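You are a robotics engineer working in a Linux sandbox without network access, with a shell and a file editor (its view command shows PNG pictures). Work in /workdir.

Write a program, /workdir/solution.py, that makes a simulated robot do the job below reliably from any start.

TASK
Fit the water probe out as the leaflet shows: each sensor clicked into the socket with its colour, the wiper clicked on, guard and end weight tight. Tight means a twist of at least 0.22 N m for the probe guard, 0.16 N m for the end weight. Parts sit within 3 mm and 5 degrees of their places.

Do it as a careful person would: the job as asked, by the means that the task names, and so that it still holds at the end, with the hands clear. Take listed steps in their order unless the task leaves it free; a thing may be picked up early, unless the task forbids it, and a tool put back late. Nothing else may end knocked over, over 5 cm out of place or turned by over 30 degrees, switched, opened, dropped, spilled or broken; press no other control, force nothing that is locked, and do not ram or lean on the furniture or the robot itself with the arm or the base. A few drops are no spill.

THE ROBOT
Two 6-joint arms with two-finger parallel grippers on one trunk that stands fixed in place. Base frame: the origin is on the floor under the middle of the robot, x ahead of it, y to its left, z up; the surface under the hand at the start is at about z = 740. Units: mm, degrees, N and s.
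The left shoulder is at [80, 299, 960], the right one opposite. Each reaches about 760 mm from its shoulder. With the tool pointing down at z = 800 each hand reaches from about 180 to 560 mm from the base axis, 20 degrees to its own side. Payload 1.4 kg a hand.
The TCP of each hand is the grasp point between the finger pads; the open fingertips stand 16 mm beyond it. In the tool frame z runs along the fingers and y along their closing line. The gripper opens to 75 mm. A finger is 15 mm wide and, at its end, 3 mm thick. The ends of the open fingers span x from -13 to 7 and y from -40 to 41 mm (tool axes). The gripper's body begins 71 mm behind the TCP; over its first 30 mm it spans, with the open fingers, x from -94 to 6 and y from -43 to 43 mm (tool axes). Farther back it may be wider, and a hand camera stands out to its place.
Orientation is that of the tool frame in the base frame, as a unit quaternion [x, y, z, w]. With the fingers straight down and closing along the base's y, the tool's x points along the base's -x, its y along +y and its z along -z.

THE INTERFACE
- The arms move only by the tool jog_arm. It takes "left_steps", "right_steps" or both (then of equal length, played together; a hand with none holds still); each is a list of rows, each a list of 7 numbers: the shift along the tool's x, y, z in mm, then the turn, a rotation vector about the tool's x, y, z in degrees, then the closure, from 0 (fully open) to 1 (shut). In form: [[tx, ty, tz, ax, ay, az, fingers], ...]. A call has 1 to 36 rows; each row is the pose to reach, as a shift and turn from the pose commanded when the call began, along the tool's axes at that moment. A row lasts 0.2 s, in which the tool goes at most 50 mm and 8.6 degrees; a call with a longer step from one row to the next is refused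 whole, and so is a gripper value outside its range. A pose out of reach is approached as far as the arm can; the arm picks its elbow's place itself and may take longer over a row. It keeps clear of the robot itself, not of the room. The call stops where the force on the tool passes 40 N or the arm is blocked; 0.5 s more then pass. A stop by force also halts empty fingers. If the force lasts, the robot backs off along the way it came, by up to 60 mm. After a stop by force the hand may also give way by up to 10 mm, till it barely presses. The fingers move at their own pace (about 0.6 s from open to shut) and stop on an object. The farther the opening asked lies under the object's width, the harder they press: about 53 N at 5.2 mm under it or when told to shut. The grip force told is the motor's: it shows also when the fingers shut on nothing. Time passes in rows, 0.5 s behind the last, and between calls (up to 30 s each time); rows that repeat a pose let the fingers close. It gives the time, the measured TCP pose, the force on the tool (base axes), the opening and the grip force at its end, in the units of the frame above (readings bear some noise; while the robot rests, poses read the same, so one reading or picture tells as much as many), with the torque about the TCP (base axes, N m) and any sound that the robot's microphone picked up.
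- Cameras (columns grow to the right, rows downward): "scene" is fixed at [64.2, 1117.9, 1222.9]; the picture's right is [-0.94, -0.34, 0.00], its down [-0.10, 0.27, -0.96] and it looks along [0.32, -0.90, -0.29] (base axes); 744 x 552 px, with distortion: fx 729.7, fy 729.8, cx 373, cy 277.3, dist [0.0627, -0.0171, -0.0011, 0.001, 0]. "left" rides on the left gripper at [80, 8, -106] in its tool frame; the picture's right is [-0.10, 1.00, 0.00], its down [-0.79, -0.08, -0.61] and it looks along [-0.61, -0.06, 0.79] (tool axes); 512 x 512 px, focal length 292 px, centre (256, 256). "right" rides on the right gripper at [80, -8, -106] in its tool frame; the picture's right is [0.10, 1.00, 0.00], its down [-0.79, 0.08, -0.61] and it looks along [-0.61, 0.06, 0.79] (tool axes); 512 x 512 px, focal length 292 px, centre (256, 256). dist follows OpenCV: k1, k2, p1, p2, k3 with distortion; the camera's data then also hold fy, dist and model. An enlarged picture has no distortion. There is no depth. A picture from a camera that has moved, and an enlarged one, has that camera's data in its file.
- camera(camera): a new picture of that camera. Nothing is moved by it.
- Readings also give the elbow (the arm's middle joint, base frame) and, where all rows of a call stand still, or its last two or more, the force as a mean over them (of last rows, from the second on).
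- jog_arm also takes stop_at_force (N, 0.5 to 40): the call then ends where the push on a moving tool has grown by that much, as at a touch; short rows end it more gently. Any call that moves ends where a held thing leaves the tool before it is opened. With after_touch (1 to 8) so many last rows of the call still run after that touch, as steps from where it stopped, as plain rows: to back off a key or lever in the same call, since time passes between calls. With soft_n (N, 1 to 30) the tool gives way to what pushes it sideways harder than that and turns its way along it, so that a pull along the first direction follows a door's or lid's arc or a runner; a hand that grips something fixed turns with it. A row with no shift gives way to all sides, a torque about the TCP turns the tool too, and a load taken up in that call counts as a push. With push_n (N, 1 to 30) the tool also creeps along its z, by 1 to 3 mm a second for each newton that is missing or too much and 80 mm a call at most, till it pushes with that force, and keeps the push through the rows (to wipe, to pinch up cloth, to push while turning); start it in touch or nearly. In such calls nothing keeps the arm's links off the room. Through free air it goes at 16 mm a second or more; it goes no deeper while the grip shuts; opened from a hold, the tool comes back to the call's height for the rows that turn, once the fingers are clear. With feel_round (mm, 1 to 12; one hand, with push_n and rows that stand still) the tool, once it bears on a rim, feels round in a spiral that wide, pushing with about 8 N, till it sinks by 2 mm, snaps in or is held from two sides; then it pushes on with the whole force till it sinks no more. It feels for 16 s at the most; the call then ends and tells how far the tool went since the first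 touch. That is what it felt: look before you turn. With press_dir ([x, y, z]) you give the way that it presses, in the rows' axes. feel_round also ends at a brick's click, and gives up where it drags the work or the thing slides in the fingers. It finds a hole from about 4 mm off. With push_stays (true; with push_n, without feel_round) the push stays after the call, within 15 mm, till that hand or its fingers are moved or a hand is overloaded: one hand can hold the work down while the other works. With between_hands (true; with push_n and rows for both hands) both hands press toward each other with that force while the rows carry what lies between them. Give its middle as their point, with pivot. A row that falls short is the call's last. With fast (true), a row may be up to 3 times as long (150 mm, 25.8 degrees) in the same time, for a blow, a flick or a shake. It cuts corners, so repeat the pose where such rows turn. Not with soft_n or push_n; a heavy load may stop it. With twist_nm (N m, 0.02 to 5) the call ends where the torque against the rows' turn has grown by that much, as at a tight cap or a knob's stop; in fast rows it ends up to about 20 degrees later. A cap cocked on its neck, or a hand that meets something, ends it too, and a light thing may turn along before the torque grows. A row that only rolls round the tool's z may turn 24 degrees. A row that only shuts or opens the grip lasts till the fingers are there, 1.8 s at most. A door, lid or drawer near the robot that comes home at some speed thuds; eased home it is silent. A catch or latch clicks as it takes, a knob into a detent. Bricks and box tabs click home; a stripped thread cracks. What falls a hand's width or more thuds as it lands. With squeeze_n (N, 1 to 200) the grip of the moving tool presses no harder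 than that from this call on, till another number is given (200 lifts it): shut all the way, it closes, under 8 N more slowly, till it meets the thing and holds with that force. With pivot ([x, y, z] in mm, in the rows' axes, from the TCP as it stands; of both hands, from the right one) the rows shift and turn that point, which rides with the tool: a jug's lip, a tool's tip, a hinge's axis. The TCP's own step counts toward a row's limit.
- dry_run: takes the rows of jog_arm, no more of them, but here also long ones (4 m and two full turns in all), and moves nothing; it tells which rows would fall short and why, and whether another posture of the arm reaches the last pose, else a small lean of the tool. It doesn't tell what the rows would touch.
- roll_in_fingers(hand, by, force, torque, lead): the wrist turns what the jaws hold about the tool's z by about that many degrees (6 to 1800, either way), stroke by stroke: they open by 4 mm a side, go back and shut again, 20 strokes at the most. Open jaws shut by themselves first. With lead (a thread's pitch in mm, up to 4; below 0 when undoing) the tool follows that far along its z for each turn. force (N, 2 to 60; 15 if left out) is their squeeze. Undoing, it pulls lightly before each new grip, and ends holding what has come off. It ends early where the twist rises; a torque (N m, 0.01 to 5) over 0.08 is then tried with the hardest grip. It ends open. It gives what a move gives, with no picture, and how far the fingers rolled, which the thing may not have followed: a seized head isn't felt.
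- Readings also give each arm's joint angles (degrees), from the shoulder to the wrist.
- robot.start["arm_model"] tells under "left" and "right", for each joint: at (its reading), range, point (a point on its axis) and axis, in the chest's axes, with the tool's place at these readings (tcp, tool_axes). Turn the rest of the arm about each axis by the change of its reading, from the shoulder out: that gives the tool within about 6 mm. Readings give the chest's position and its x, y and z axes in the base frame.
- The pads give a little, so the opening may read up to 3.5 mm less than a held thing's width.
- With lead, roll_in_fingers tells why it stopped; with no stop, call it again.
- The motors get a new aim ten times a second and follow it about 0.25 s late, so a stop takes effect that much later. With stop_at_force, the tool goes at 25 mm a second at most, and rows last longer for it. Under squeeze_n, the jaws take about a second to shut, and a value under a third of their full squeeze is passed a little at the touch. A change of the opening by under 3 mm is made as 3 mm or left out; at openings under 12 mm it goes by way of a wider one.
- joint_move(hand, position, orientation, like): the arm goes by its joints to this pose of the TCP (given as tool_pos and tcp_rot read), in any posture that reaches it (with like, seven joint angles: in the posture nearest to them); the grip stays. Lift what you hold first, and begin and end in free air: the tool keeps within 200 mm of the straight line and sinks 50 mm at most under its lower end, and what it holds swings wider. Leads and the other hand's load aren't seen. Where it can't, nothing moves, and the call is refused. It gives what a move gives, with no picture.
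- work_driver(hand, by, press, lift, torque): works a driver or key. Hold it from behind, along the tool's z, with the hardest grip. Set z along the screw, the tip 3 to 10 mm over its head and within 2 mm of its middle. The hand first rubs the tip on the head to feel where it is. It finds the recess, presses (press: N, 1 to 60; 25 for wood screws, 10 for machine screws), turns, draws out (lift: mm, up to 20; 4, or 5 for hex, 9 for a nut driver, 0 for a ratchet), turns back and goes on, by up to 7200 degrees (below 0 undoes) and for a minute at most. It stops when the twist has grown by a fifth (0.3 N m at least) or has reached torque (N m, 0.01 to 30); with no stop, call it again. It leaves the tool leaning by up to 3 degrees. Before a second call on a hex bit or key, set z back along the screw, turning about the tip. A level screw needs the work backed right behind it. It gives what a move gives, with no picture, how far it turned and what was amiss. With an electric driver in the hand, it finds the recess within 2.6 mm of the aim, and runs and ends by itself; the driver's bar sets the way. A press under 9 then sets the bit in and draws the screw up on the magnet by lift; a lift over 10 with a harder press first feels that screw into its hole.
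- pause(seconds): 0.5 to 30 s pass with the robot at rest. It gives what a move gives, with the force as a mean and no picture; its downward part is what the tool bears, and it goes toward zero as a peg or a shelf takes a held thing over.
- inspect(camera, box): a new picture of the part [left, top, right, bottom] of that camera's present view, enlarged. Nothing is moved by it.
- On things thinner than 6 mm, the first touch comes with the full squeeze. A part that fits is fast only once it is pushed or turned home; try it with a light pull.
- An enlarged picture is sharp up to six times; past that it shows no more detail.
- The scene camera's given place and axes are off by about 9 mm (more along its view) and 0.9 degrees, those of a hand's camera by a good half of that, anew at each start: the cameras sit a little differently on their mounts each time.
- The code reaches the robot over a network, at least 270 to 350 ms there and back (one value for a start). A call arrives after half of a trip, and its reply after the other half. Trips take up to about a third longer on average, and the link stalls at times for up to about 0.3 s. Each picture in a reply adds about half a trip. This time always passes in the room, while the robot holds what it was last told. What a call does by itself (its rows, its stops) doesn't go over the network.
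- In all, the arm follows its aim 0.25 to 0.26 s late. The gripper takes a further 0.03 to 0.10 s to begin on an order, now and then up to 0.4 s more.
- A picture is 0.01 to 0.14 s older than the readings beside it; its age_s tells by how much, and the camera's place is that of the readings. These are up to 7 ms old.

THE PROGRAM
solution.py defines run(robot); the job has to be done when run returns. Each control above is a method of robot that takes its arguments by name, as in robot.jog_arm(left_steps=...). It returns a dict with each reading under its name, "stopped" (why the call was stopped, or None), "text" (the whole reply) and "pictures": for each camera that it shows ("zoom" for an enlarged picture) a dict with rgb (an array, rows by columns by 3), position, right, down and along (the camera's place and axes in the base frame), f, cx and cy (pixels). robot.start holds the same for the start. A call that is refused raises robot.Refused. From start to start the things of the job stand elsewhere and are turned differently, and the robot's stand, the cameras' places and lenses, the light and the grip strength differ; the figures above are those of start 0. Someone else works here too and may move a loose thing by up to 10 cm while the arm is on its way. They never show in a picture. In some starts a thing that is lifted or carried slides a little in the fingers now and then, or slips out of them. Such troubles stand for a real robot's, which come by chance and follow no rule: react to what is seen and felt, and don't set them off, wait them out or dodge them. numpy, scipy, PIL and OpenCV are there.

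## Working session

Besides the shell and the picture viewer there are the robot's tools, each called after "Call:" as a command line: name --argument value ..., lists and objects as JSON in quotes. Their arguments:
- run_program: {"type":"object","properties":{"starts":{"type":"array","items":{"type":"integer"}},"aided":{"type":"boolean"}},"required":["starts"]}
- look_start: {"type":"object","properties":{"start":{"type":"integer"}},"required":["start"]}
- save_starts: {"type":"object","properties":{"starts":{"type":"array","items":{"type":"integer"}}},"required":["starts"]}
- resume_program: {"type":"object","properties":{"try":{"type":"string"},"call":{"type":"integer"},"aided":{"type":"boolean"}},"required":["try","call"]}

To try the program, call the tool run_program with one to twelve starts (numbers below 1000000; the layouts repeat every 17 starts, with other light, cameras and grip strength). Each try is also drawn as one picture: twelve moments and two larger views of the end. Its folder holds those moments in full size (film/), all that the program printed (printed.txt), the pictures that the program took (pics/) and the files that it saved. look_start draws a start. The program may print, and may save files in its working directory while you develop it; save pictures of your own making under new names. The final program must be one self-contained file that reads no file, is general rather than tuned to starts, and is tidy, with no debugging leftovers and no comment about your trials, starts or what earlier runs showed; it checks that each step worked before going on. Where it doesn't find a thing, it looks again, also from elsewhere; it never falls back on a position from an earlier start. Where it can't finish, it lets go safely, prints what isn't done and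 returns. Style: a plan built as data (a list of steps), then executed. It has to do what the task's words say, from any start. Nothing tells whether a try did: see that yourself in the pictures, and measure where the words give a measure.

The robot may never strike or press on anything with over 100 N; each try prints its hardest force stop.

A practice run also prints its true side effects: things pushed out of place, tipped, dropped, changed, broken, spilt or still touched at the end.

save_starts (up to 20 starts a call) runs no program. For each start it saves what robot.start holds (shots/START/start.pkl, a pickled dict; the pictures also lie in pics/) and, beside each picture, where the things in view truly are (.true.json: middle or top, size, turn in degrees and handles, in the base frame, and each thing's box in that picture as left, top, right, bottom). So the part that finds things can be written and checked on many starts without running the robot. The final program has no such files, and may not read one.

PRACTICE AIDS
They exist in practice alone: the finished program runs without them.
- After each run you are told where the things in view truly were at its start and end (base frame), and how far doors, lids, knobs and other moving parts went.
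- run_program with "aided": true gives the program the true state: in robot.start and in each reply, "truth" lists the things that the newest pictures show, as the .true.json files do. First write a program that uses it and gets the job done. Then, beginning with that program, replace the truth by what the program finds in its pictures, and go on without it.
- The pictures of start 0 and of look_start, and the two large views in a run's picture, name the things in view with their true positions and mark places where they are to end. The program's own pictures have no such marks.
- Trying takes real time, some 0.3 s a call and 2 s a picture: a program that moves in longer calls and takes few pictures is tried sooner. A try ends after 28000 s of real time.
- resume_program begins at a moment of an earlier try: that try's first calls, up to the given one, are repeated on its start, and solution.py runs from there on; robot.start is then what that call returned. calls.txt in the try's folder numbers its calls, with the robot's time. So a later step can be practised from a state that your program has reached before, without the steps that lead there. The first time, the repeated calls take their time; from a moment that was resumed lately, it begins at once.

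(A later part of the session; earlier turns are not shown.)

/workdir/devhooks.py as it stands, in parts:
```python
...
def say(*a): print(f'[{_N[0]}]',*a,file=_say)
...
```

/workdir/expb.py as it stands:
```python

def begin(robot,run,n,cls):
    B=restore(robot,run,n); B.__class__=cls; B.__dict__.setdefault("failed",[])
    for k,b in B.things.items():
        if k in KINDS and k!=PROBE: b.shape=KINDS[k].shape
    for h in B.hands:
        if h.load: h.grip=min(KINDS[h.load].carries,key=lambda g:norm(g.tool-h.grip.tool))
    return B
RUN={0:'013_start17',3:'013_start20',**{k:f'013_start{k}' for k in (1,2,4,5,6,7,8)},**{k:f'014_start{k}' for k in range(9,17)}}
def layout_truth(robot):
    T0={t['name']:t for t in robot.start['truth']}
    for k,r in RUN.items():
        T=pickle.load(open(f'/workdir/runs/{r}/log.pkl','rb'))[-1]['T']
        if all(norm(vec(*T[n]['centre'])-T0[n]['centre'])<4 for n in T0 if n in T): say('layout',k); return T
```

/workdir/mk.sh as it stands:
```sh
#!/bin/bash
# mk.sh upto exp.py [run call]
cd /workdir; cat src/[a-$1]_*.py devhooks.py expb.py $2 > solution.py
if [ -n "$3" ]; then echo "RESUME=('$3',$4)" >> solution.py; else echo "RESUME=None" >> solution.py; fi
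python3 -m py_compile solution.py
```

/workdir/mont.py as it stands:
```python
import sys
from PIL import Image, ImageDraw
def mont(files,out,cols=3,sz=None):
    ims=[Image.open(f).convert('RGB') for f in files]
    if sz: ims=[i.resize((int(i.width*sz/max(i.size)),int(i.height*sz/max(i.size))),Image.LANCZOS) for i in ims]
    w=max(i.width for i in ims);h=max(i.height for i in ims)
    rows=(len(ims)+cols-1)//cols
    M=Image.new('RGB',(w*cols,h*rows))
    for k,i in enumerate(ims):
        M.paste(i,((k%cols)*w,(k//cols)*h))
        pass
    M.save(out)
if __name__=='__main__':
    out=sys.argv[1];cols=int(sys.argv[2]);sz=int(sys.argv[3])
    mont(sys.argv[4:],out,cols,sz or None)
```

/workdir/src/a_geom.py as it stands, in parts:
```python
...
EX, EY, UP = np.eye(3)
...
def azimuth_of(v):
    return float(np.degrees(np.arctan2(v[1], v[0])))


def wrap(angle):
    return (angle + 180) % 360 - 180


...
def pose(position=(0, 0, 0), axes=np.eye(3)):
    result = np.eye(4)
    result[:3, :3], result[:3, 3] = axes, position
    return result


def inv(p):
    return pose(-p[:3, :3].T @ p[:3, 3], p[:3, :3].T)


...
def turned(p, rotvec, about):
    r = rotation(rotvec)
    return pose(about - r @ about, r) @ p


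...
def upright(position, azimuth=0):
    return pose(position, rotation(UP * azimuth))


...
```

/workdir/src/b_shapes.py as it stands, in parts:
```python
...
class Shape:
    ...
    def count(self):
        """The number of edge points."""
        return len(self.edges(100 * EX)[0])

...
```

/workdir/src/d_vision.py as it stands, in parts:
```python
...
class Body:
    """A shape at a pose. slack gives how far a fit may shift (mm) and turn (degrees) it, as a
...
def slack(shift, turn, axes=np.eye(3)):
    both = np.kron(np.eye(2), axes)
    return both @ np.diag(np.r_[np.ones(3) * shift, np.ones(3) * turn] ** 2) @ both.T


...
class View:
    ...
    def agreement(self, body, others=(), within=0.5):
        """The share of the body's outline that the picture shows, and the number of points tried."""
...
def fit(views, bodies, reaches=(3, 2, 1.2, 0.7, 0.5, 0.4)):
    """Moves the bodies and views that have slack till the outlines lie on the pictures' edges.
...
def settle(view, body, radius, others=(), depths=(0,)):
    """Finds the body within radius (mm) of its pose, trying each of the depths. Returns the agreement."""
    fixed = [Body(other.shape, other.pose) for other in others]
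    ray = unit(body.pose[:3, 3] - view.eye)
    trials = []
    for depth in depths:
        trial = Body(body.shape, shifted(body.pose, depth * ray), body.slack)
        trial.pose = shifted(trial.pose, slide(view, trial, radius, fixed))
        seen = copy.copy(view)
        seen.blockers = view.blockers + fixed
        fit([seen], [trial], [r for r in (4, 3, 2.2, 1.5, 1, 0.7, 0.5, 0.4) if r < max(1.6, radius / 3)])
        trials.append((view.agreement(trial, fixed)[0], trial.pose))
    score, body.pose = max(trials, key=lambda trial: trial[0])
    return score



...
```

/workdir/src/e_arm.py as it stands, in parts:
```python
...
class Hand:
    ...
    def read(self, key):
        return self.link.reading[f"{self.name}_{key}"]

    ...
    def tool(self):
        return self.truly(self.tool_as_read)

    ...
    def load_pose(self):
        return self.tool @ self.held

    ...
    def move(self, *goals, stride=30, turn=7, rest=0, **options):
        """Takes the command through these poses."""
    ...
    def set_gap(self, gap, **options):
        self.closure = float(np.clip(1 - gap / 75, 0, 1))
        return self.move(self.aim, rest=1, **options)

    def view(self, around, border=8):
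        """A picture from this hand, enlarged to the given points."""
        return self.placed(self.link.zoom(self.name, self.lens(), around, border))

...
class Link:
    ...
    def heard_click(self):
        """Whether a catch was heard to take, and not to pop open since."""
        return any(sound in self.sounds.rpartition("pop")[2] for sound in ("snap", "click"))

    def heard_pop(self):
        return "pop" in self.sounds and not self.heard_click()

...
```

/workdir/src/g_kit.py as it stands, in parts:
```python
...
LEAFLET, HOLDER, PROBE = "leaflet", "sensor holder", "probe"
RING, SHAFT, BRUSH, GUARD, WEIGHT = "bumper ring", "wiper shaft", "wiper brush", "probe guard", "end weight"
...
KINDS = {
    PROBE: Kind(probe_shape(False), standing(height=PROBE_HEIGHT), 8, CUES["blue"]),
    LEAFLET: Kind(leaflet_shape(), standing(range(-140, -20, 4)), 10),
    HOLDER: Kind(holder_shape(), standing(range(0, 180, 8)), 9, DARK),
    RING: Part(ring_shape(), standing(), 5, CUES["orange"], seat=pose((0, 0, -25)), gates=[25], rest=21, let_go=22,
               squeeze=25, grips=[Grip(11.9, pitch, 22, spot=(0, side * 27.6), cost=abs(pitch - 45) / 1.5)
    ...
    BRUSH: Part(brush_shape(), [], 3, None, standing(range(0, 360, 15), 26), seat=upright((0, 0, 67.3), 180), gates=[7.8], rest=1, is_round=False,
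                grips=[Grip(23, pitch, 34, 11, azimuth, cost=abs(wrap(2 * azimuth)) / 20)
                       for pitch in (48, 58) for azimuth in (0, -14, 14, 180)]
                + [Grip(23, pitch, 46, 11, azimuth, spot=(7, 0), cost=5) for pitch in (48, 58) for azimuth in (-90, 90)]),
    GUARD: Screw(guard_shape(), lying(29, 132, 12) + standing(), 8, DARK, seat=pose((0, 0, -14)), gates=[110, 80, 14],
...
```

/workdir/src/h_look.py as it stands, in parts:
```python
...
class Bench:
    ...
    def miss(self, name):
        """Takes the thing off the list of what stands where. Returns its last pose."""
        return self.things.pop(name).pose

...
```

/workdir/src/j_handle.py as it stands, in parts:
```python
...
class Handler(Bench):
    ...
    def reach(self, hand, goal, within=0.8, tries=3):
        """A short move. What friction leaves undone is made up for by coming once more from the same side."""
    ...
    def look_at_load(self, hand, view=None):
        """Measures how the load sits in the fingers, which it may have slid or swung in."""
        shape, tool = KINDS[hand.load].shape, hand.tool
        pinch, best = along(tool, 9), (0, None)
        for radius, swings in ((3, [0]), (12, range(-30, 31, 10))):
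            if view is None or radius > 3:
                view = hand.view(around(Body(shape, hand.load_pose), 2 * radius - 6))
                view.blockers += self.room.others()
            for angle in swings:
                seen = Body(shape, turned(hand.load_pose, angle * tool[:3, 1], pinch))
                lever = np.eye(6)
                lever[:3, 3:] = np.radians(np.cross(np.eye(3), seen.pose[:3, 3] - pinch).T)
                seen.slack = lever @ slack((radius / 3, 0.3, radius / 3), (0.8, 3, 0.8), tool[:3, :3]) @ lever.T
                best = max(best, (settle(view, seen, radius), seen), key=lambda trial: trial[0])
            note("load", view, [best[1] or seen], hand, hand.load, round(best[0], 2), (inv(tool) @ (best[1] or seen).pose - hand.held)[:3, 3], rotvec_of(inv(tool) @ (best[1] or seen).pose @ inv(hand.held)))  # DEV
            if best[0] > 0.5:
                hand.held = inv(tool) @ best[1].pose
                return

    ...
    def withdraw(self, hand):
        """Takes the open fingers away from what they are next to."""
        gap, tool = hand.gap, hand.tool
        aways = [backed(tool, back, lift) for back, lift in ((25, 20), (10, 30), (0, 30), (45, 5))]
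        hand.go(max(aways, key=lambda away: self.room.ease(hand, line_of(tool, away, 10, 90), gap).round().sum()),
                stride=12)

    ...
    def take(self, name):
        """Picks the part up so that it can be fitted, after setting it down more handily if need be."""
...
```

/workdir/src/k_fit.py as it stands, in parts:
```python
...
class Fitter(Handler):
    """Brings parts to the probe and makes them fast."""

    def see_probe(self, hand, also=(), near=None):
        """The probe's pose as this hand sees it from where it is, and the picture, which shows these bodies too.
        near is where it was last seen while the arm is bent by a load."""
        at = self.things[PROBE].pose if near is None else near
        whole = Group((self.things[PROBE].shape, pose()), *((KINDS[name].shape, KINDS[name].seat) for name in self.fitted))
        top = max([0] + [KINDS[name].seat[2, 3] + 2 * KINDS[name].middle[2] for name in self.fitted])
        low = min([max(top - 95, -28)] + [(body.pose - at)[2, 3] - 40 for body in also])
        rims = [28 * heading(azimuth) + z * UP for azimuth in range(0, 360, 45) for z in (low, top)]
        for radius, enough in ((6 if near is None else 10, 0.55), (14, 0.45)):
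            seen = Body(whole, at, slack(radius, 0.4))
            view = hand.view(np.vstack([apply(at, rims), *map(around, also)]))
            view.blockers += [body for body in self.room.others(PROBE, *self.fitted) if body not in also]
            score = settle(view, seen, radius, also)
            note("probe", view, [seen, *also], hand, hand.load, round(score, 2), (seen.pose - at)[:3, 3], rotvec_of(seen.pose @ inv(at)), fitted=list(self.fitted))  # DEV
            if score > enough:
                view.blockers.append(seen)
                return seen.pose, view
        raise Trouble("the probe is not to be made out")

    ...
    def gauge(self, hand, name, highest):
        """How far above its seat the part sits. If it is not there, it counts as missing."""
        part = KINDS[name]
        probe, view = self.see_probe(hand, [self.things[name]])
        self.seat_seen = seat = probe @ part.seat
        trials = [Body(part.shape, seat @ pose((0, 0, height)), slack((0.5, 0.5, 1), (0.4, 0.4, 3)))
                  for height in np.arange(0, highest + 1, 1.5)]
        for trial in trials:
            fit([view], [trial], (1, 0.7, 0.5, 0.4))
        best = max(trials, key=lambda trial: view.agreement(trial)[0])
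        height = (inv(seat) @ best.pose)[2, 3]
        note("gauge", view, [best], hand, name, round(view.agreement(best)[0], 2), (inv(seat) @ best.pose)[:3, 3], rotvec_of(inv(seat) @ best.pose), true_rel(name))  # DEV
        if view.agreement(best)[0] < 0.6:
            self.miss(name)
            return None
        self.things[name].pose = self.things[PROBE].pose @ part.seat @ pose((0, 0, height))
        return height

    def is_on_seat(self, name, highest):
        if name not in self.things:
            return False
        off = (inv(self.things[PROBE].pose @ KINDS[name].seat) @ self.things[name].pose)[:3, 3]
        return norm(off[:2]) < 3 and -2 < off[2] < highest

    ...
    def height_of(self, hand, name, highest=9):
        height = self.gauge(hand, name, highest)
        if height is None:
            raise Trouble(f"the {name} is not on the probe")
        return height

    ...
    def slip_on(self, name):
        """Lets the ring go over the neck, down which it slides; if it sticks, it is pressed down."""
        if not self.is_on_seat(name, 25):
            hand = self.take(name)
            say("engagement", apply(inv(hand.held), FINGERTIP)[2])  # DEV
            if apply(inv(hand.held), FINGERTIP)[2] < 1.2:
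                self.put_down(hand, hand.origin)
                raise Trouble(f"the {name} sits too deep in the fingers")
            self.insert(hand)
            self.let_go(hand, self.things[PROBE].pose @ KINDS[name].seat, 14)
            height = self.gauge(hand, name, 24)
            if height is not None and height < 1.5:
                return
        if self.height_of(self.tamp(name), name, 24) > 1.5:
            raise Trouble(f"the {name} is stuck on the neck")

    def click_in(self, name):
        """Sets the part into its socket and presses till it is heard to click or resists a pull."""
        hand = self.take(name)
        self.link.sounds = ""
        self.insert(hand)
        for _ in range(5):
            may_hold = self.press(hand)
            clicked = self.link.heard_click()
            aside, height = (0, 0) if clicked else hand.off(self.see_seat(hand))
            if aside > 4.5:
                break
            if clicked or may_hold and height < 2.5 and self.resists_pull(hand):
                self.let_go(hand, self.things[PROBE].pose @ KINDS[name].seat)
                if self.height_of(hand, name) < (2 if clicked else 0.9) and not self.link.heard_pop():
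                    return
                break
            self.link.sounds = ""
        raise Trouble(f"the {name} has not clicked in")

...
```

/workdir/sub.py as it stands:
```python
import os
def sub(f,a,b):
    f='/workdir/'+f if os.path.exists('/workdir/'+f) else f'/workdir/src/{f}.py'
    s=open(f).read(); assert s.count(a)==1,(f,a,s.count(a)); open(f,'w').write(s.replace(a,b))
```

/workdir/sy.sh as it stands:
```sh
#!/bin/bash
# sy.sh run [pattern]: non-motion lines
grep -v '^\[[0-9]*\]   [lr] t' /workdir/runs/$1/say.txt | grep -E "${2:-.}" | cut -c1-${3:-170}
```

```bash
cd /workdir && python3 - <<'EOF'
from sub import sub
sub('k_fit','''        trials = [Body(part.shape, seat @ pose((0, 0, height)), slack((0.5, 0.5, 1), (0.4, 0.4, 3)))
                  for height in np.arange(0, highest + 1, 1.5)]
        for trial in trials:
            fit([view], [trial], (1, 0.7, 0.5, 0.4))
        best = max(trials, key=lambda trial: view.agreement(trial)[0])
        height = (inv(seat) @ best.pose)[2, 3]
''','''        trials = []
        for height, spin in itertools.product(np.arange(0, highest + 1, 1.5), [0] if part.is_round else [0, -8, 8]):
            trial = Body(part.shape, seat @ upright(height * UP, spin), slack((0.5, 0.5, 1), (0.4, 0.4, 3)))
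            fit([view], [trial], (1, 0.7, 0.5, 0.4))
            trials.append((view.agreement(trial)[0] - abs(spin) / 200, inv(seat) @ trial.pose))
        score, off = max(trials, key=lambda trial: trial[0])
        best = Body(part.shape, seat @ off)  # DEV
''')
sub('k_fit','''        if view.agreement(best)[0] < 0.6:
            self.miss(name)
            return None
        self.things[name].pose = self.things[PROBE].pose @ part.seat @ pose((0, 0, height))
        return height
''','''        if score < 0.6:
            self.miss(name)
            return None
        self.things[name].pose = self.seat_of(name) @ upright(off[2, 3] * UP, azimuth_of(off[:3, 0]))
        return off[2, 3]
''')
s=open('src/k_fit.py').read()
s=s.replace('self.things[PROBE].pose @ KINDS[name].seat','self.seat_of(name)').replace('self.things[PROBE].pose @ part.seat','self.seat_of(name)').replace('(self.seat_of(name))[','self.seat_of(name)[')
open('src/k_fit.py','w').write(s)
sub('k_fit','''    def see_probe(self, hand, also=(), near=None):''','''    def seat_of(self, name):
        return self.things[PROBE].pose @ KINDS[name].seat

    def see_probe(self, hand, also=(), near=None):''')
sub('k_fit','''        hand = self.take(name)
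        self.link.sounds = ""
''','''        if self.link.heard_click() and self.is_on_seat(name, 2):
            return
        hand = self.take(name)
        self.link.sounds = ""
''')
sub('k_fit','''and not self.link.heard_pop():
                    return
''','''and not self.link.heard_pop():
                    return self.square_up(hand, name)
''')
sub('k_fit','''    def click_in(self, name):''','''    def square_up(self, hand, name):
        """Turns a part that is not round, and the shaft under it, till it points the way that the leaflet shows."""
        for _ in range(3):
            off = inv(self.seat_of(name)) @ self.things[name].pose
            skew = azimuth_of(off[:3, 0])
            if KINDS[name].is_round or abs(skew) < 2.5:
                return
            self.reach(hand, self.seat_seen @ off @ hand.grip.tool)
            hand.set_gap(0)
            hand.move(turned(hand.aim, -skew * UP, self.seat_seen[:3, 3]), rest=1)
            hand.set_gap(hand.grip.opening)
            self.withdraw(hand)
            self.height_of(hand, name)

    def click_in(self, name):''')
sub('j_handle','''        shape, tool = KINDS[hand.load].shape, hand.tool
''','''        shape, tool = KINDS[hand.load].shape, hand.tool
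        spin = slack(0, (0, 0, 0 if KINDS[hand.load].is_round else 3), hand.load_pose[:3, :3])
''')
sub('j_handle','''(0.8, 3, 0.8), tool[:3, :3]) @ lever.T
''','''(0.8, 3, 0.8), tool[:3, :3]) @ lever.T + spin
''')
sub('g_kit','''azimuth, cost=abs(wrap(2 * azimuth)) / 20)''','''azimuth, cost=10 * (azimuth != 180))''')
sub('g_kit','''spot=(7, 0), cost=5)''','''spot=(7, 0), cost=3)''')
EOF
grep -n 'seat_of' src/k_fit.py | cut -c1-150; python3 t_plan.py 2>&1 | cut -c1-60
```

```text
13:    def seat_of(self, name):
59:        self.things[name].pose = self.seat_of(name) @ upright(off[2, 3] * UP, azimuth_of(off[:3, 0]))
65:        off = (inv(self.seat_of(name)) @ self.things[name].pose)[:3, 3]
125:        seat = self.seat_of(name)
166:        self.things[name] = Body(part.shape, self.seat_of(name))
182:        seat = self.seat_of(name)
205:            self.let_go(hand, self.seat_of(name), 14)
215:            off = inv(self.seat_of(name)) @ self.things[name].pose
240:                self.let_go(hand, self.seat_of(name))
273:            self.let_go(hand, self.seat_of(name) @ pose((0, 0, part.rest)))
282:        hand, axis = sweep.hand, self.seat_of(name)[:3, 3]
292:            start = shifted(sweep.tool, axis - self.seat_of(name)[:3, 3] + height * UP)
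307:        self.things[name].pose = self.seat_of(name)
0 rin:L0/21 bru:R7/24 gua:R4/21 [R0 100] wei:R0/32 [R0 110] 
1 rin:R1/21 bru:L11/23 gua:R3/8 (L39/27 d0 t-30) [R0 100] we
2 rin:R1/20 bru:L9/24 gua:R4/20 [R0 110] wei:L0/32 [L0 110] 
3 rin:R0/21 bru:L9/23 gua:-- (R26/7 d100 t-60) [L0 100] wei:
4 rin:R0/21 bru:L9/25 gua:R4/18 [R0 110] wei:R1/29 [R0 110] 
5 rin:R0/21 bru:L9/25 gua:-- (R21/22 d224 t0) [R0 110] wei:L
6 rin:L3/19 bru:R9/24 gua:-- (R13/26 d50 t-90) [L0 110] wei:
7 rin:R1/21 bru:L9/24 gua:R4/16 [R0 100] wei:L0/32 [L0 110] 
8 rin:R0/21 bru:L9/23 gua:-- (R12/25 d0 t-60) [L0 100] wei:R
9 rin:L0/21 bru:R7/13 gua:-- (R15/27 d50 t90) [R0 110] wei:R
10 rin:L0/21 bru:L9/19 gua:-- (L16/21 d50 t-120) [R0 80] wei
11 rin:L5/15 bru:L11/24 gua:-- (R14/24 d50 t-60) [L0 110] we
12 rin:R0/21 bru:L11/23 gua:R6/14 [R0 100] wei:R0/32 [R0 110
13 rin:R0/21 bru:L9/24 gua:R6/13 [R0 110] wei:R0/32 [R0 110]
14 rin:L0/21 bru:L2/15 gua:L3/9 (L15/19 d0 t150) [L1 110] we
15 rin:R0/21 bru:R11/23 gua:-- (R21/26 d112 t0) [R0 110] wei
16 rin:R0/21 bru:L11/23 gua:R4/23 [R0 100] wei:R0/32 [R0 110
```

```bash
cd /workdir && cat > exp31.py <<'EOF'

_tf=Fitter.tool_for
def _tool_for(self,hand,seat,height):
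    return _tf(self,hand,seat@upright((0,0,0),7) if hand.load==BRUSH else seat,height)
Fitter.tool_for=_tool_for
def plan_for(bench): return [(SHAFT,bench.click_in),(BRUSH,bench.click_in)]
EOF
./mk.sh l exp31.py
```

```text
(no output)
```

Call:
run_program --starts '[34,44,48,43]' --aided true

```text
start 34: the program ran to its end; ended at 167 s after 104 calls; force stops 0; side effects: none; picture: runs/060_start34/film.png
truly, at the start (base frame, mm): bumper ring middle [564.0, 150.0, 745.0], turned 98.0 degrees; green oxygen sensor middle [425.0, 318.0, 783.0], turned -117.0 degrees; blue acidity sensor middle [409.0, 286.0, 783.0], turned -117.0 degrees; yellow turbidity sensor middle [392.0, 254.0, 783.0], turned -117.0 degrees; red conductivity sensor middle [376.0, 222.0, 783.0], turned -117.0 degrees; wiper shaft middle [360.0, 190.0, 795.0], turned -117.0 degrees; wiper brush middle [338.0, 148.0, 780.0], turned -117.0 degrees; probe guard middle [497.0, -343.0, 769.0], turned -101.0 degrees; end weight middle [432.0, -19.0, 750.0], turned 49.0 degrees; sensor holder middle [382.0, 234.0, 765.0], turned -117.0 degrees; funnel lid middle [535.0, 505.0, 753.0], turned -90.0 degrees; silicone bung middle [470.0, 565.0, 753.0], turned -90.0 degrees
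truly, at the end (base frame, mm): bumper ring middle [564.0, 150.0, 745.0], turned 98.0 degrees; green oxygen sensor middle [425.0, 318.0, 783.0], turned -117.0 degrees; blue acidity sensor middle [409.0, 286.0, 783.0], turned -117.0 degrees; yellow turbidity sensor middle [392.0, 254.0, 783.0], turned -117.0 degrees; red conductivity sensor middle [376.0, 222.0, 783.0], turned -117.0 degrees; wiper shaft middle [362.0, 194.0, 795.0], turned -114.0 degrees; wiper brush middle [338.0, 148.0, 780.0], turned -117.0 degrees; probe guard middle [497.0, -343.0, 769.0], turned -101.0 degrees; end weight middle [432.0, -19.0, 750.0], turned 49.0 degrees; silicone bung middle [470.0, 565.0, 753.0], turned -90.0 degrees; sensor holder middle [382.0, 234.0, 765.0], turned -117.0 degrees
Trying again: the probe is not to be made out.
Trying again: the probe is not to be made out.
Trying again: the probe is not to be made out.
Trying again: the probe is not to be made out.
Trying again: the probe is not to be made out.
Stopped: the probe is not to be made out.
Not done: bumper ring, blue sensor, red sensor, green sensor, yellow sensor, wiper shaft, wiper brush, probe guard, end weight.

start 44: the program ran to its end; ended at 224 s after 160 calls; force stops 0; side effects: none; picture: runs/060_start44/film.png
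truly, at the start (base frame, mm): bumper ring middle [528.0, 7.0, 745.0], turned 142.0 degrees; green oxygen sensor middle [302.0, 602.0, 783.0], turned -67.0 degrees; blue acidity sensor middle [316.0, 569.0, 783.0], turned -67.0 degrees; yellow turbidity sensor middle [330.0, 536.0, 783.0], turned -67.0 degrees; red conductivity sensor middle [344.0, 502.0, 783.0], turned -67.0 degrees; wiper shaft middle [357.0, 469.0, 795.0], turned -67.0 degrees; wiper brush middle [376.0, 426.0, 780.0], turned -67.0 degrees; probe guard middle [556.0, 227.0, 769.0], turned -156.0 degrees; end weight middle [512.0, 433.0, 750.0], turned -138.0 degrees; funnel lid middle [92.0, 665.0, 753.0], turned -45.0 degrees; sensor holder middle [338.0, 515.0, 765.0], turned -67.0 degrees; filter funnel middle [11.0, 753.0, 779.0], turned -45.0 degrees; suction flask middle [-101.0, 815.0, 795.0], turned -45.0 degrees
truly, at the end (base frame, mm): bumper ring middle [528.0, 7.0, 745.0], turned 142.0 degrees; green oxygen sensor middle [302.0, 602.0, 783.0], turned -67.0 degrees; blue acidity sensor middle [315.0, 569.0, 783.0], turned -67.0 degrees; yellow turbidity sensor middle [329.0, 536.0, 783.0], turned -67.0 degrees; red conductivity sensor middle [343.0, 503.0, 783.0], turned -67.0 degrees; wiper shaft middle [424.0, 297.0, 889.0], turned -110.0 degrees; wiper brush middle [429.0, 292.0, 931.0], turned -44.0 degrees; probe guard middle [556.0, 227.0, 769.0], turned -156.0 degrees; end weight middle [512.0, 433.0, 750.0], turned -138.0 degrees; sensor holder middle [338.0, 515.0, 765.0], turned -67.0 degrees; funnel lid middle [92.0, 665.0, 753.0], turned -45.0 degrees
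Not done: bumper ring, blue sensor, red sensor, green sensor, yellow sensor, probe guard, end weight.

start 48: the program ran to its end; ended at 152 s after 105 calls; force stops 0; side effects: none; picture: runs/060_start48/film.png
truly, at the start (base frame, mm): bumper ring middle [624.0, 99.0, 745.0], turned -109.0 degrees; green oxygen sensor middle [327.0, 582.0, 783.0], turned -45.0 degrees; blue acidity sensor middle [353.0, 556.0, 783.0], turned -45.0 degrees; yellow turbidity sensor middle [378.0, 531.0, 783.0], turned -45.0 degrees; red conductivity sensor middle [404.0, 505.0, 783.0], turned -45.0 degrees; wiper shaft middle [429.0, 480.0, 795.0], turned -45.0 degrees; wiper brush middle [462.0, 447.0, 780.0], turned -45.0 degrees; probe guard middle [568.0, 272.0, 769.0], turned 107.0 degrees; end weight middle [318.0, 211.0, 750.0], turned 52.0 degrees; funnel lid middle [92.0, 735.0, 753.0], turned -45.0 degrees; silicone bung middle [4.0, 732.0, 753.0], turned -45.0 degrees; sensor holder middle [394.0, 515.0, 765.0], turned -45.0 degrees; filter funnel middle [11.0, 824.0, 779.0], turned -45.0 degrees
truly, at the end (base frame, mm): bumper ring middle [624.0, 99.0, 745.0], turned -109.0 degrees; green oxygen sensor middle [327.0, 582.0, 783.0], turned -45.0 degrees; blue acidity sensor middle [353.0, 556.0, 783.0], turned -45.0 degrees; yellow turbidity sensor middle [378.0, 531.0, 783.0], turned -45.0 degrees; red conductivity sensor middle [404.0, 505.0, 783.0], turned -45.0 degrees; wiper shaft middle [433.0, 482.0, 795.0], turned -50.0 degrees; wiper brush middle [462.0, 447.0, 780.0], turned -45.0 degrees; probe guard middle [568.0, 272.0, 769.0], turned 107.0 degrees; end weight middle [318.0, 211.0, 750.0], turned 52.0 degrees;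 sensor holder middle [394.0, 515.0, 765.0], turned -45.0 degrees; funnel lid middle [92.0, 735.0, 753.0], turned -45.0 degrees
Trying again: the probe is not to be made out.
Trying again: the probe is not to be made out.
Trying again: the probe is not to be made out.
Trying again: the probe is not to be made out.
Trying again: the probe is not to be made out.
Stopped: the probe is not to be made out.
Not done: bumper ring, blue sensor, red sensor, green sensor, yellow sensor, wiper shaft, wiper brush, probe guard, end weight.

start 43: the program ran to its end; ended at 175 s after 113 calls; force stops 0; side effects: none; picture: runs/060_start43/film.png
truly, at the start (base frame, mm): bumper ring middle [387.0, -39.0, 745.0], turned 122.0 degrees; green oxygen sensor middle [452.0, 284.0, 783.0], turned -129.0 degrees; blue acidity sensor middle [429.0, 256.0, 783.0], turned -129.0 degrees; yellow turbidity sensor middle [407.0, 228.0, 783.0], turned -129.0 degrees; red conductivity sensor middle [384.0, 200.0, 783.0], turned -129.0 degrees; wiper shaft middle [361.0, 172.0, 795.0], turned -129.0 degrees; wiper brush middle [332.0, 136.0, 780.0], turned -129.0 degrees; probe guard middle [550.0, -159.0, 769.0], turned -170.0 degrees; end weight middle [622.0, 64.0, 750.0], turned 3.0 degrees; sensor holder middle [393.0, 211.0, 765.0], turned -129.0 degrees
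truly, at the end (base frame, mm): bumper ring middle [387.0, -39.0, 745.0], turned 122.0 degrees; green oxygen sensor middle [452.0, 284.0, 783.0], turned -129.0 degrees; blue acidity sensor middle [429.0, 256.0, 783.0], turned -129.0 degrees; yellow turbidity sensor middle [407.0, 228.0, 783.0], turned -129.0 degrees; red conductivity sensor middle [384.0, 200.0, 783.0], turned -129.0 degrees; wiper shaft middle [362.0, 179.0, 794.0], turned -145.0 degrees; wiper brush middle [332.0, 136.0, 780.0], turned -129.0 degrees; probe guard middle [550.0, -159.0, 769.0], turned -170.0 degrees; end weight middle [622.0, 64.0, 750.0], turned 3.0 degrees; sensor holder middle [393.0, 211.0, 765.0], turned -129.0 degrees
Trying again: the probe is not to be made out.
Trying again: the probe is not to be made out.
Trying again: the probe is not to be made out.
Trying again: the probe is not to be made out.
Trying again: the probe is not to be made out.
Stopped: the probe is not to be made out.
Not done: bumper ring, blue sensor, red sensor, green sensor, yellow sensor, wiper shaft, wiper brush, probe guard, end weight.
```

```bash
cd /workdir && ./sy.sh 060_start34 'choice|\] probe|TROUBLE' 150 | head -16; python3 mont.py /tmp/m.png 3 450 $(ls runs/060_start34/dbg/*probe_shaft* | head -2) $(ls runs/060_start43/dbg/*probe_shaft* | head -1);  awk '/STEP wiper brush/{on=1} on' runs/060_start44/say.txt | grep -E 'choice|\] rel|gauge' | cut -c1-150 | tail -7
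```

```text
[11] probe 0.87 [521.29  14.26 852.21]
[13] probe 0.96 [514.07   6.08 850.22]
[15] probe 0.92 [514.19   6.29 850.64]
[17] probe 0.96 [513.45   6.58 851.56]
[20] probe 0.88 [508.12  11.51 843.66]
[22] probe 0.94 [515.99   7.16 852.79]
[24] probe 0.91 [518.76   5.42 849.55]
[26] probe 0.94 [516.35   5.2  849.32]
[58] choice wiper shaft right 0 32 False
[71] probe wiper shaft 0.0 [0. 0. 0.] [0. 0. 0.]
[72] probe wiper shaft 0.0 [0. 0. 0.] [0. 0. 0.]
[72] TROUBLE the probe is not to be made out ('T', 508, 9, 940, -142, 1)
[74] probe wiper shaft 0.0 [0. 0. 0.] [0. 0. 0.]
[75] probe wiper shaft 0.0 [0. 0. 0.] [0. 0. 0.]
[75] TROUBLE the probe is not to be made out ('T', 508, 9, 937, -142, 1)
[77] probe wiper shaft 0.0 [0. 0. 0.] [0. 0. 0.]
[115] choice wiper brush left 9 19 False
[126] rel [-0.3 -2.4 29.3 -0.1 -0.6] ('T', 427, 291, 946, -47, 0)
[128] rel [-0.2  1.9 11.7 -0.  -0. ] ('T', 431, 294, 929, -39, 0)
[130] rel [ 0.2  0.8 11.8 -0.2  0.3] ('T', 430, 293, 928, -38, 1)
[135] rel [ 0.2  0.2  1.6 -0.1 -0.4] ('T', 430, 293, 918, -38, 0)
[150] gauge wiper brush 0.97 [ 0.11 -0.42  0.61] [ 0.24 -0.03  7.25] ('T', 430, 293, 917, -38, 0)
[158] gauge wiper brush 0.97 [ 0.06 -0.49  0.46] [ 0.22 -0.06  1.27] ('T', 429, 292, 917, -44, 0)
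```

View /tmp/m.png

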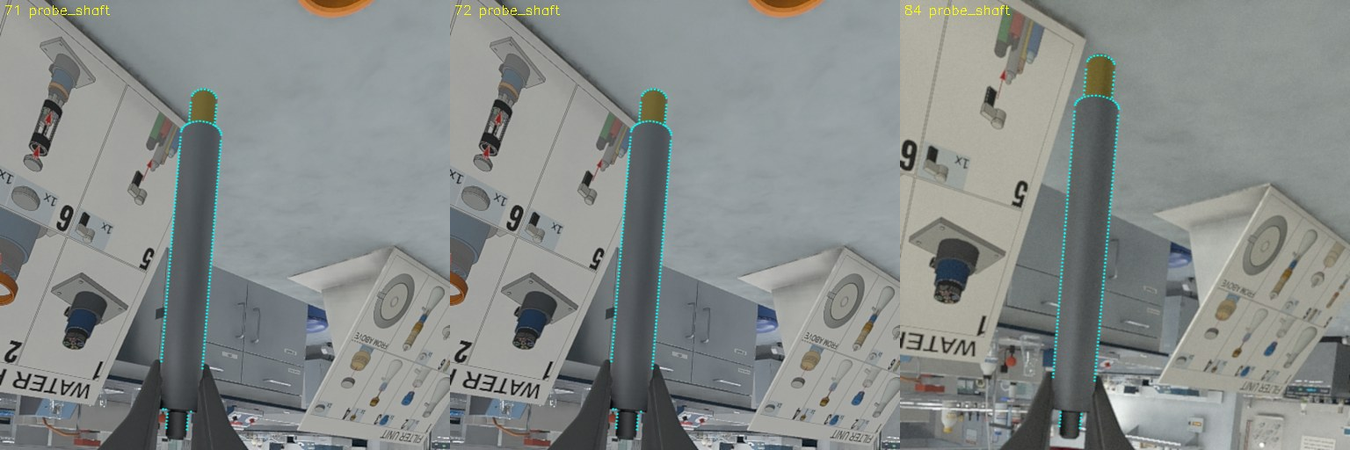

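```bash
cd /workdir && echo 'KINDS[SHAFT].gates=[12]' >> exp31.py && ./mk.sh l exp31.py
```

```text
(no output)
```

Call:
run_program --starts '[34,48,43]' --aided true

```text
start 34: the program ran to its end; ended at 241 s after 153 calls; force stops 0; side effects: none; picture: runs/061_start34/film.png
truly, at the start (base frame, mm): bumper ring middle [564.0, 150.0, 745.0], turned 98.0 degrees; green oxygen sensor middle [425.0, 318.0, 783.0], turned -117.0 degrees; blue acidity sensor middle [409.0, 286.0, 783.0], turned -117.0 degrees; yellow turbidity sensor middle [392.0, 254.0, 783.0], turned -117.0 degrees; red conductivity sensor middle [376.0, 222.0, 783.0], turned -117.0 degrees; wiper shaft middle [360.0, 190.0, 795.0], turned -117.0 degrees; wiper brush middle [338.0, 148.0, 780.0], turned -117.0 degrees; probe guard middle [497.0, -343.0, 769.0], turned -101.0 degrees; end weight middle [432.0, -19.0, 750.0], turned 49.0 degrees; sensor holder middle [382.0, 234.0, 765.0], turned -117.0 degrees; funnel lid middle [535.0, 505.0, 753.0], turned -90.0 degrees; silicone bung middle [470.0, 565.0, 753.0], turned -90.0 degrees
truly, at the end (base frame, mm): bumper ring middle [564.0, 150.0, 745.0], turned 98.0 degrees; green oxygen sensor middle [425.0, 318.0, 783.0], turned -117.0 degrees; blue acidity sensor middle [409.0, 286.0, 783.0], turned -117.0 degrees; yellow turbidity sensor middle [392.0, 254.0, 783.0], turned -117.0 degrees; red conductivity sensor middle [376.0, 222.0, 783.0], turned -117.0 degrees; wiper shaft middle [510.0, 10.0, 889.0], turned -153.0 degrees; wiper brush middle [510.0, 3.0, 931.0], turned -91.0 degrees; probe guard middle [497.0, -343.0, 769.0], turned -101.0 degrees; end weight middle [432.0, -19.0, 750.0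], turned 49.0 degrees; silicone bung middle [470.0, 565.0, 753.0], turned -90.0 degrees; sensor holder middle [382.0, 234.0, 765.0], turned -117.0 degrees
Not done: bumper ring, blue sensor, red sensor, green sensor, yellow sensor, probe guard, end weight.

start 48: the program ran to its end; ended at 349 s after 238 calls; force stops 0; side effects: none; picture: runs/061_start48/film.png
truly, at the start (base frame, mm): bumper ring middle [624.0, 99.0, 745.0], turned -109.0 degrees; green oxygen sensor middle [327.0, 582.0, 783.0], turned -45.0 degrees; blue acidity sensor middle [353.0, 556.0, 783.0], turned -45.0 degrees; yellow turbidity sensor middle [378.0, 531.0, 783.0], turned -45.0 degrees; red conductivity sensor middle [404.0, 505.0, 783.0], turned -45.0 degrees; wiper shaft middle [429.0, 480.0, 795.0], turned -45.0 degrees; wiper brush middle [462.0, 447.0, 780.0], turned -45.0 degrees; probe guard middle [568.0, 272.0, 769.0], turned 107.0 degrees; end weight middle [318.0, 211.0, 750.0], turned 52.0 degrees; funnel lid middle [92.0, 735.0, 753.0], turned -45.0 degrees; silicone bung middle [4.0, 732.0, 753.0], turned -45.0 degrees; sensor holder middle [394.0, 515.0, 765.0], turned -45.0 degrees; filter funnel middle [11.0, 824.0, 779.0], turned -45.0 degrees
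truly, at the end (base frame, mm): bumper ring middle [624.0, 99.0, 745.0], turned -109.0 degrees; green oxygen sensor middle [327.0, 582.0, 783.0], turned -45.0 degrees; blue acidity sensor middle [353.0, 556.0, 783.0], turned -45.0 degrees; yellow turbidity sensor middle [378.0, 531.0, 783.0], turned -45.0 degrees; red conductivity sensor middle [404.0, 505.0, 783.0], turned -45.0 degrees; wiper shaft middle [424.0, 368.0, 889.0], turned -70.0 degrees; wiper brush middle [429.0, 363.0, 931.0], turned -44.0 degrees; probe guard middle [568.0, 272.0, 769.0], turned 107.0 degrees; end weight middle [318.0, 211.0, 750.0], turned 52.0 degrees; sensor holder middle [394.0, 515.0, 765.0], turned -45.0 degrees; funnel lid middle [92.0, 735.0, 753.0], turned -45.0 degrees
Trying again: neither hand can take the wiper brush.
Not done: bumper ring, blue sensor, red sensor, green sensor, yellow sensor, probe guard, end weight.

start 43: the program ran to its end; ended at 244 s after 158 calls; force stops 0; side effects: none; picture: runs/061_start43/film.png
truly, at the start (base frame, mm): bumper ring middle [387.0, -39.0, 745.0], turned 122.0 degrees; green oxygen sensor middle [452.0, 284.0, 783.0], turned -129.0 degrees; blue acidity sensor middle [429.0, 256.0, 783.0], turned -129.0 degrees; yellow turbidity sensor middle [407.0, 228.0, 783.0], turned -129.0 degrees; red conductivity sensor middle [384.0, 200.0, 783.0], turned -129.0 degrees; wiper shaft middle [361.0, 172.0, 795.0], turned -129.0 degrees; wiper brush middle [332.0, 136.0, 780.0], turned -129.0 degrees; probe guard middle [550.0, -159.0, 769.0], turned -170.0 degrees; end weight middle [622.0, 64.0, 750.0], turned 3.0 degrees; sensor holder middle [393.0, 211.0, 765.0], turned -129.0 degrees
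truly, at the end (base frame, mm): bumper ring middle [387.0, -39.0, 745.0], turned 122.0 degrees; green oxygen sensor middle [452.0, 284.0, 783.0], turned -129.0 degrees; blue acidity sensor middle [429.0, 256.0, 783.0], turned -129.0 degrees; yellow turbidity sensor middle [407.0, 228.0, 783.0], turned -129.0 degrees; red conductivity sensor middle [384.0, 200.0, 783.0], turned -129.0 degrees; wiper shaft middle [510.0, 110.0, 889.0], turned -158.0 degrees; wiper brush middle [510.0, 103.0, 931.0], turned -89.0 degrees; probe guard middle [550.0, -159.0, 769.0], turned -170.0 degrees; end weight middle [622.0, 64.0, 750.0], turned 3.0 degrees; sensor holder middle [393.0, 211.0, 765.0], turned -129.0 degrees
Not done: bumper ring, blue sensor, red sensor, green sensor, yellow sensor, probe guard, end weight.
```

```bash
cd /workdir && for r in runs/061*; do echo $r; awk '/STEP wiper brush/{on=1} on' $r/say.txt | grep -E 'choice|\] rel|\] load|gauge|lowered' | cut -c1-130 | (head -4; echo ...; tail -4); done
```

```text
runs/061_start34
[96] choice wiper brush right 7 24 False
[107] load wiper brush 0.86 [ 0.02 -1.4  -0.56] [ 1.67 -0.28  0.36]
[109] load wiper brush 0.86 [0.02 0.11 0.35] [-0.25  0.52 -0.27]
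[109] rel [ 1.9  2.1 30.2 -0.5 -0.3] ('T', 511, 3, 947, -88, 1)
...
runs/061_start43
[112] choice wiper brush left 9 11 False
[122] load wiper brush 0.97 [ 0.86 -0.37 -0.14] [-0.41  0.    0.05]
[124] load wiper brush 0.94 [-0.18 -0.17  0.33] [-0.46 -0.37 -0.38]
[124] rel [ 2.4 -1.6 27.5  0.3 -0.4] ('T', 509, 101, 944, -91, 0)
...
runs/061_start48
[139] gauge wiper brush 0.4 [-0.38  0.01  0.53] [ 0.03 -0.24 10.02] ('T', 462, 447, 766, -45, 1)
[177] choice wiper brush left 1 6 False
[188] load wiper brush 0.97 [ 0.17 -0.15  0.68] [-2.01  0.11 -2.01]
[190] load wiper brush 0.89 [-0.12 -0.16  0.17] [-0.06 -0.44 -0.34]
...
```

```bash
cd /workdir && ./mk.sh l exp0.py && cat > verdict.py <<'EOF'
"""per-run verdict from the last truth logged (aided dev runs)"""
import sys,glob,re
for d in sorted(sum((glob.glob(f'/workdir/runs/{p}_*') for p in sys.argv[1:]),[])):
    s=open(d+'/say.txt').read(); p=open(d+'/printed.txt').read().strip().split('\n')
    low=re.findall(r'lowered (\S+) (\S+)',s); circ=sum(r!='0' for _,r in low)
    print(d[14:],'| circles',circ,'pulls',s.count('] pull'),'presses',len(re.findall(r'\] press 4 ',s)),'pop',len(re.findall(r'\bpop',s)),'thud',s.count('thud'),'|',' / '.join(p)[:230])
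EOF
python3 verdict.py 057 058
```

```text
057_start37 | circles 2 pulls 0 presses 6 pop 0 thud 0 | Trying again: the probe guard cannot be reached. / Trying again: neither hand can take the probe guard. / Trying again: neither hand can take the probe guard. / Trying again: neither hand can take the probe guard. / Trying again: 
057_start38 | circles 3 pulls 0 presses 6 pop 0 thud 0 | Trying again: the probe is not to be made out. / The probe is fitted out.
057_start39 | circles 4 pulls 0 presses 6 pop 0 thud 0 | The probe is fitted out.
057_start40 | circles 2 pulls 0 presses 7 pop 0 thud 0 | The probe is fitted out.
057_start41 | circles 4 pulls 0 presses 6 pop 0 thud 0 | The probe is fitted out.
057_start42 | circles 2 pulls 0 presses 6 pop 0 thud 0 | The probe is fitted out.
058_start37 | circles 5 pulls 0 presses 6 pop 0 thud 0 | The probe is fitted out.
058_start38 | circles 3 pulls 0 presses 6 pop 0 thud 0 | The probe is fitted out.
058_start43 | circles 3 pulls 0 presses 6 pop 0 thud 0 | The probe is fitted out.
058_start44 | circles 3 pulls 0 presses 6 pop 0 thud 0 | Trying again: the probe guard is not where it was. / The probe is fitted out.
058_start45 | circles 1 pulls 0 presses 6 pop 0 thud 0 | The probe is fitted out.
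058_start46 | circles 4 pulls 0 presses 7 pop 0 thud 0 | The probe is fitted out.
```

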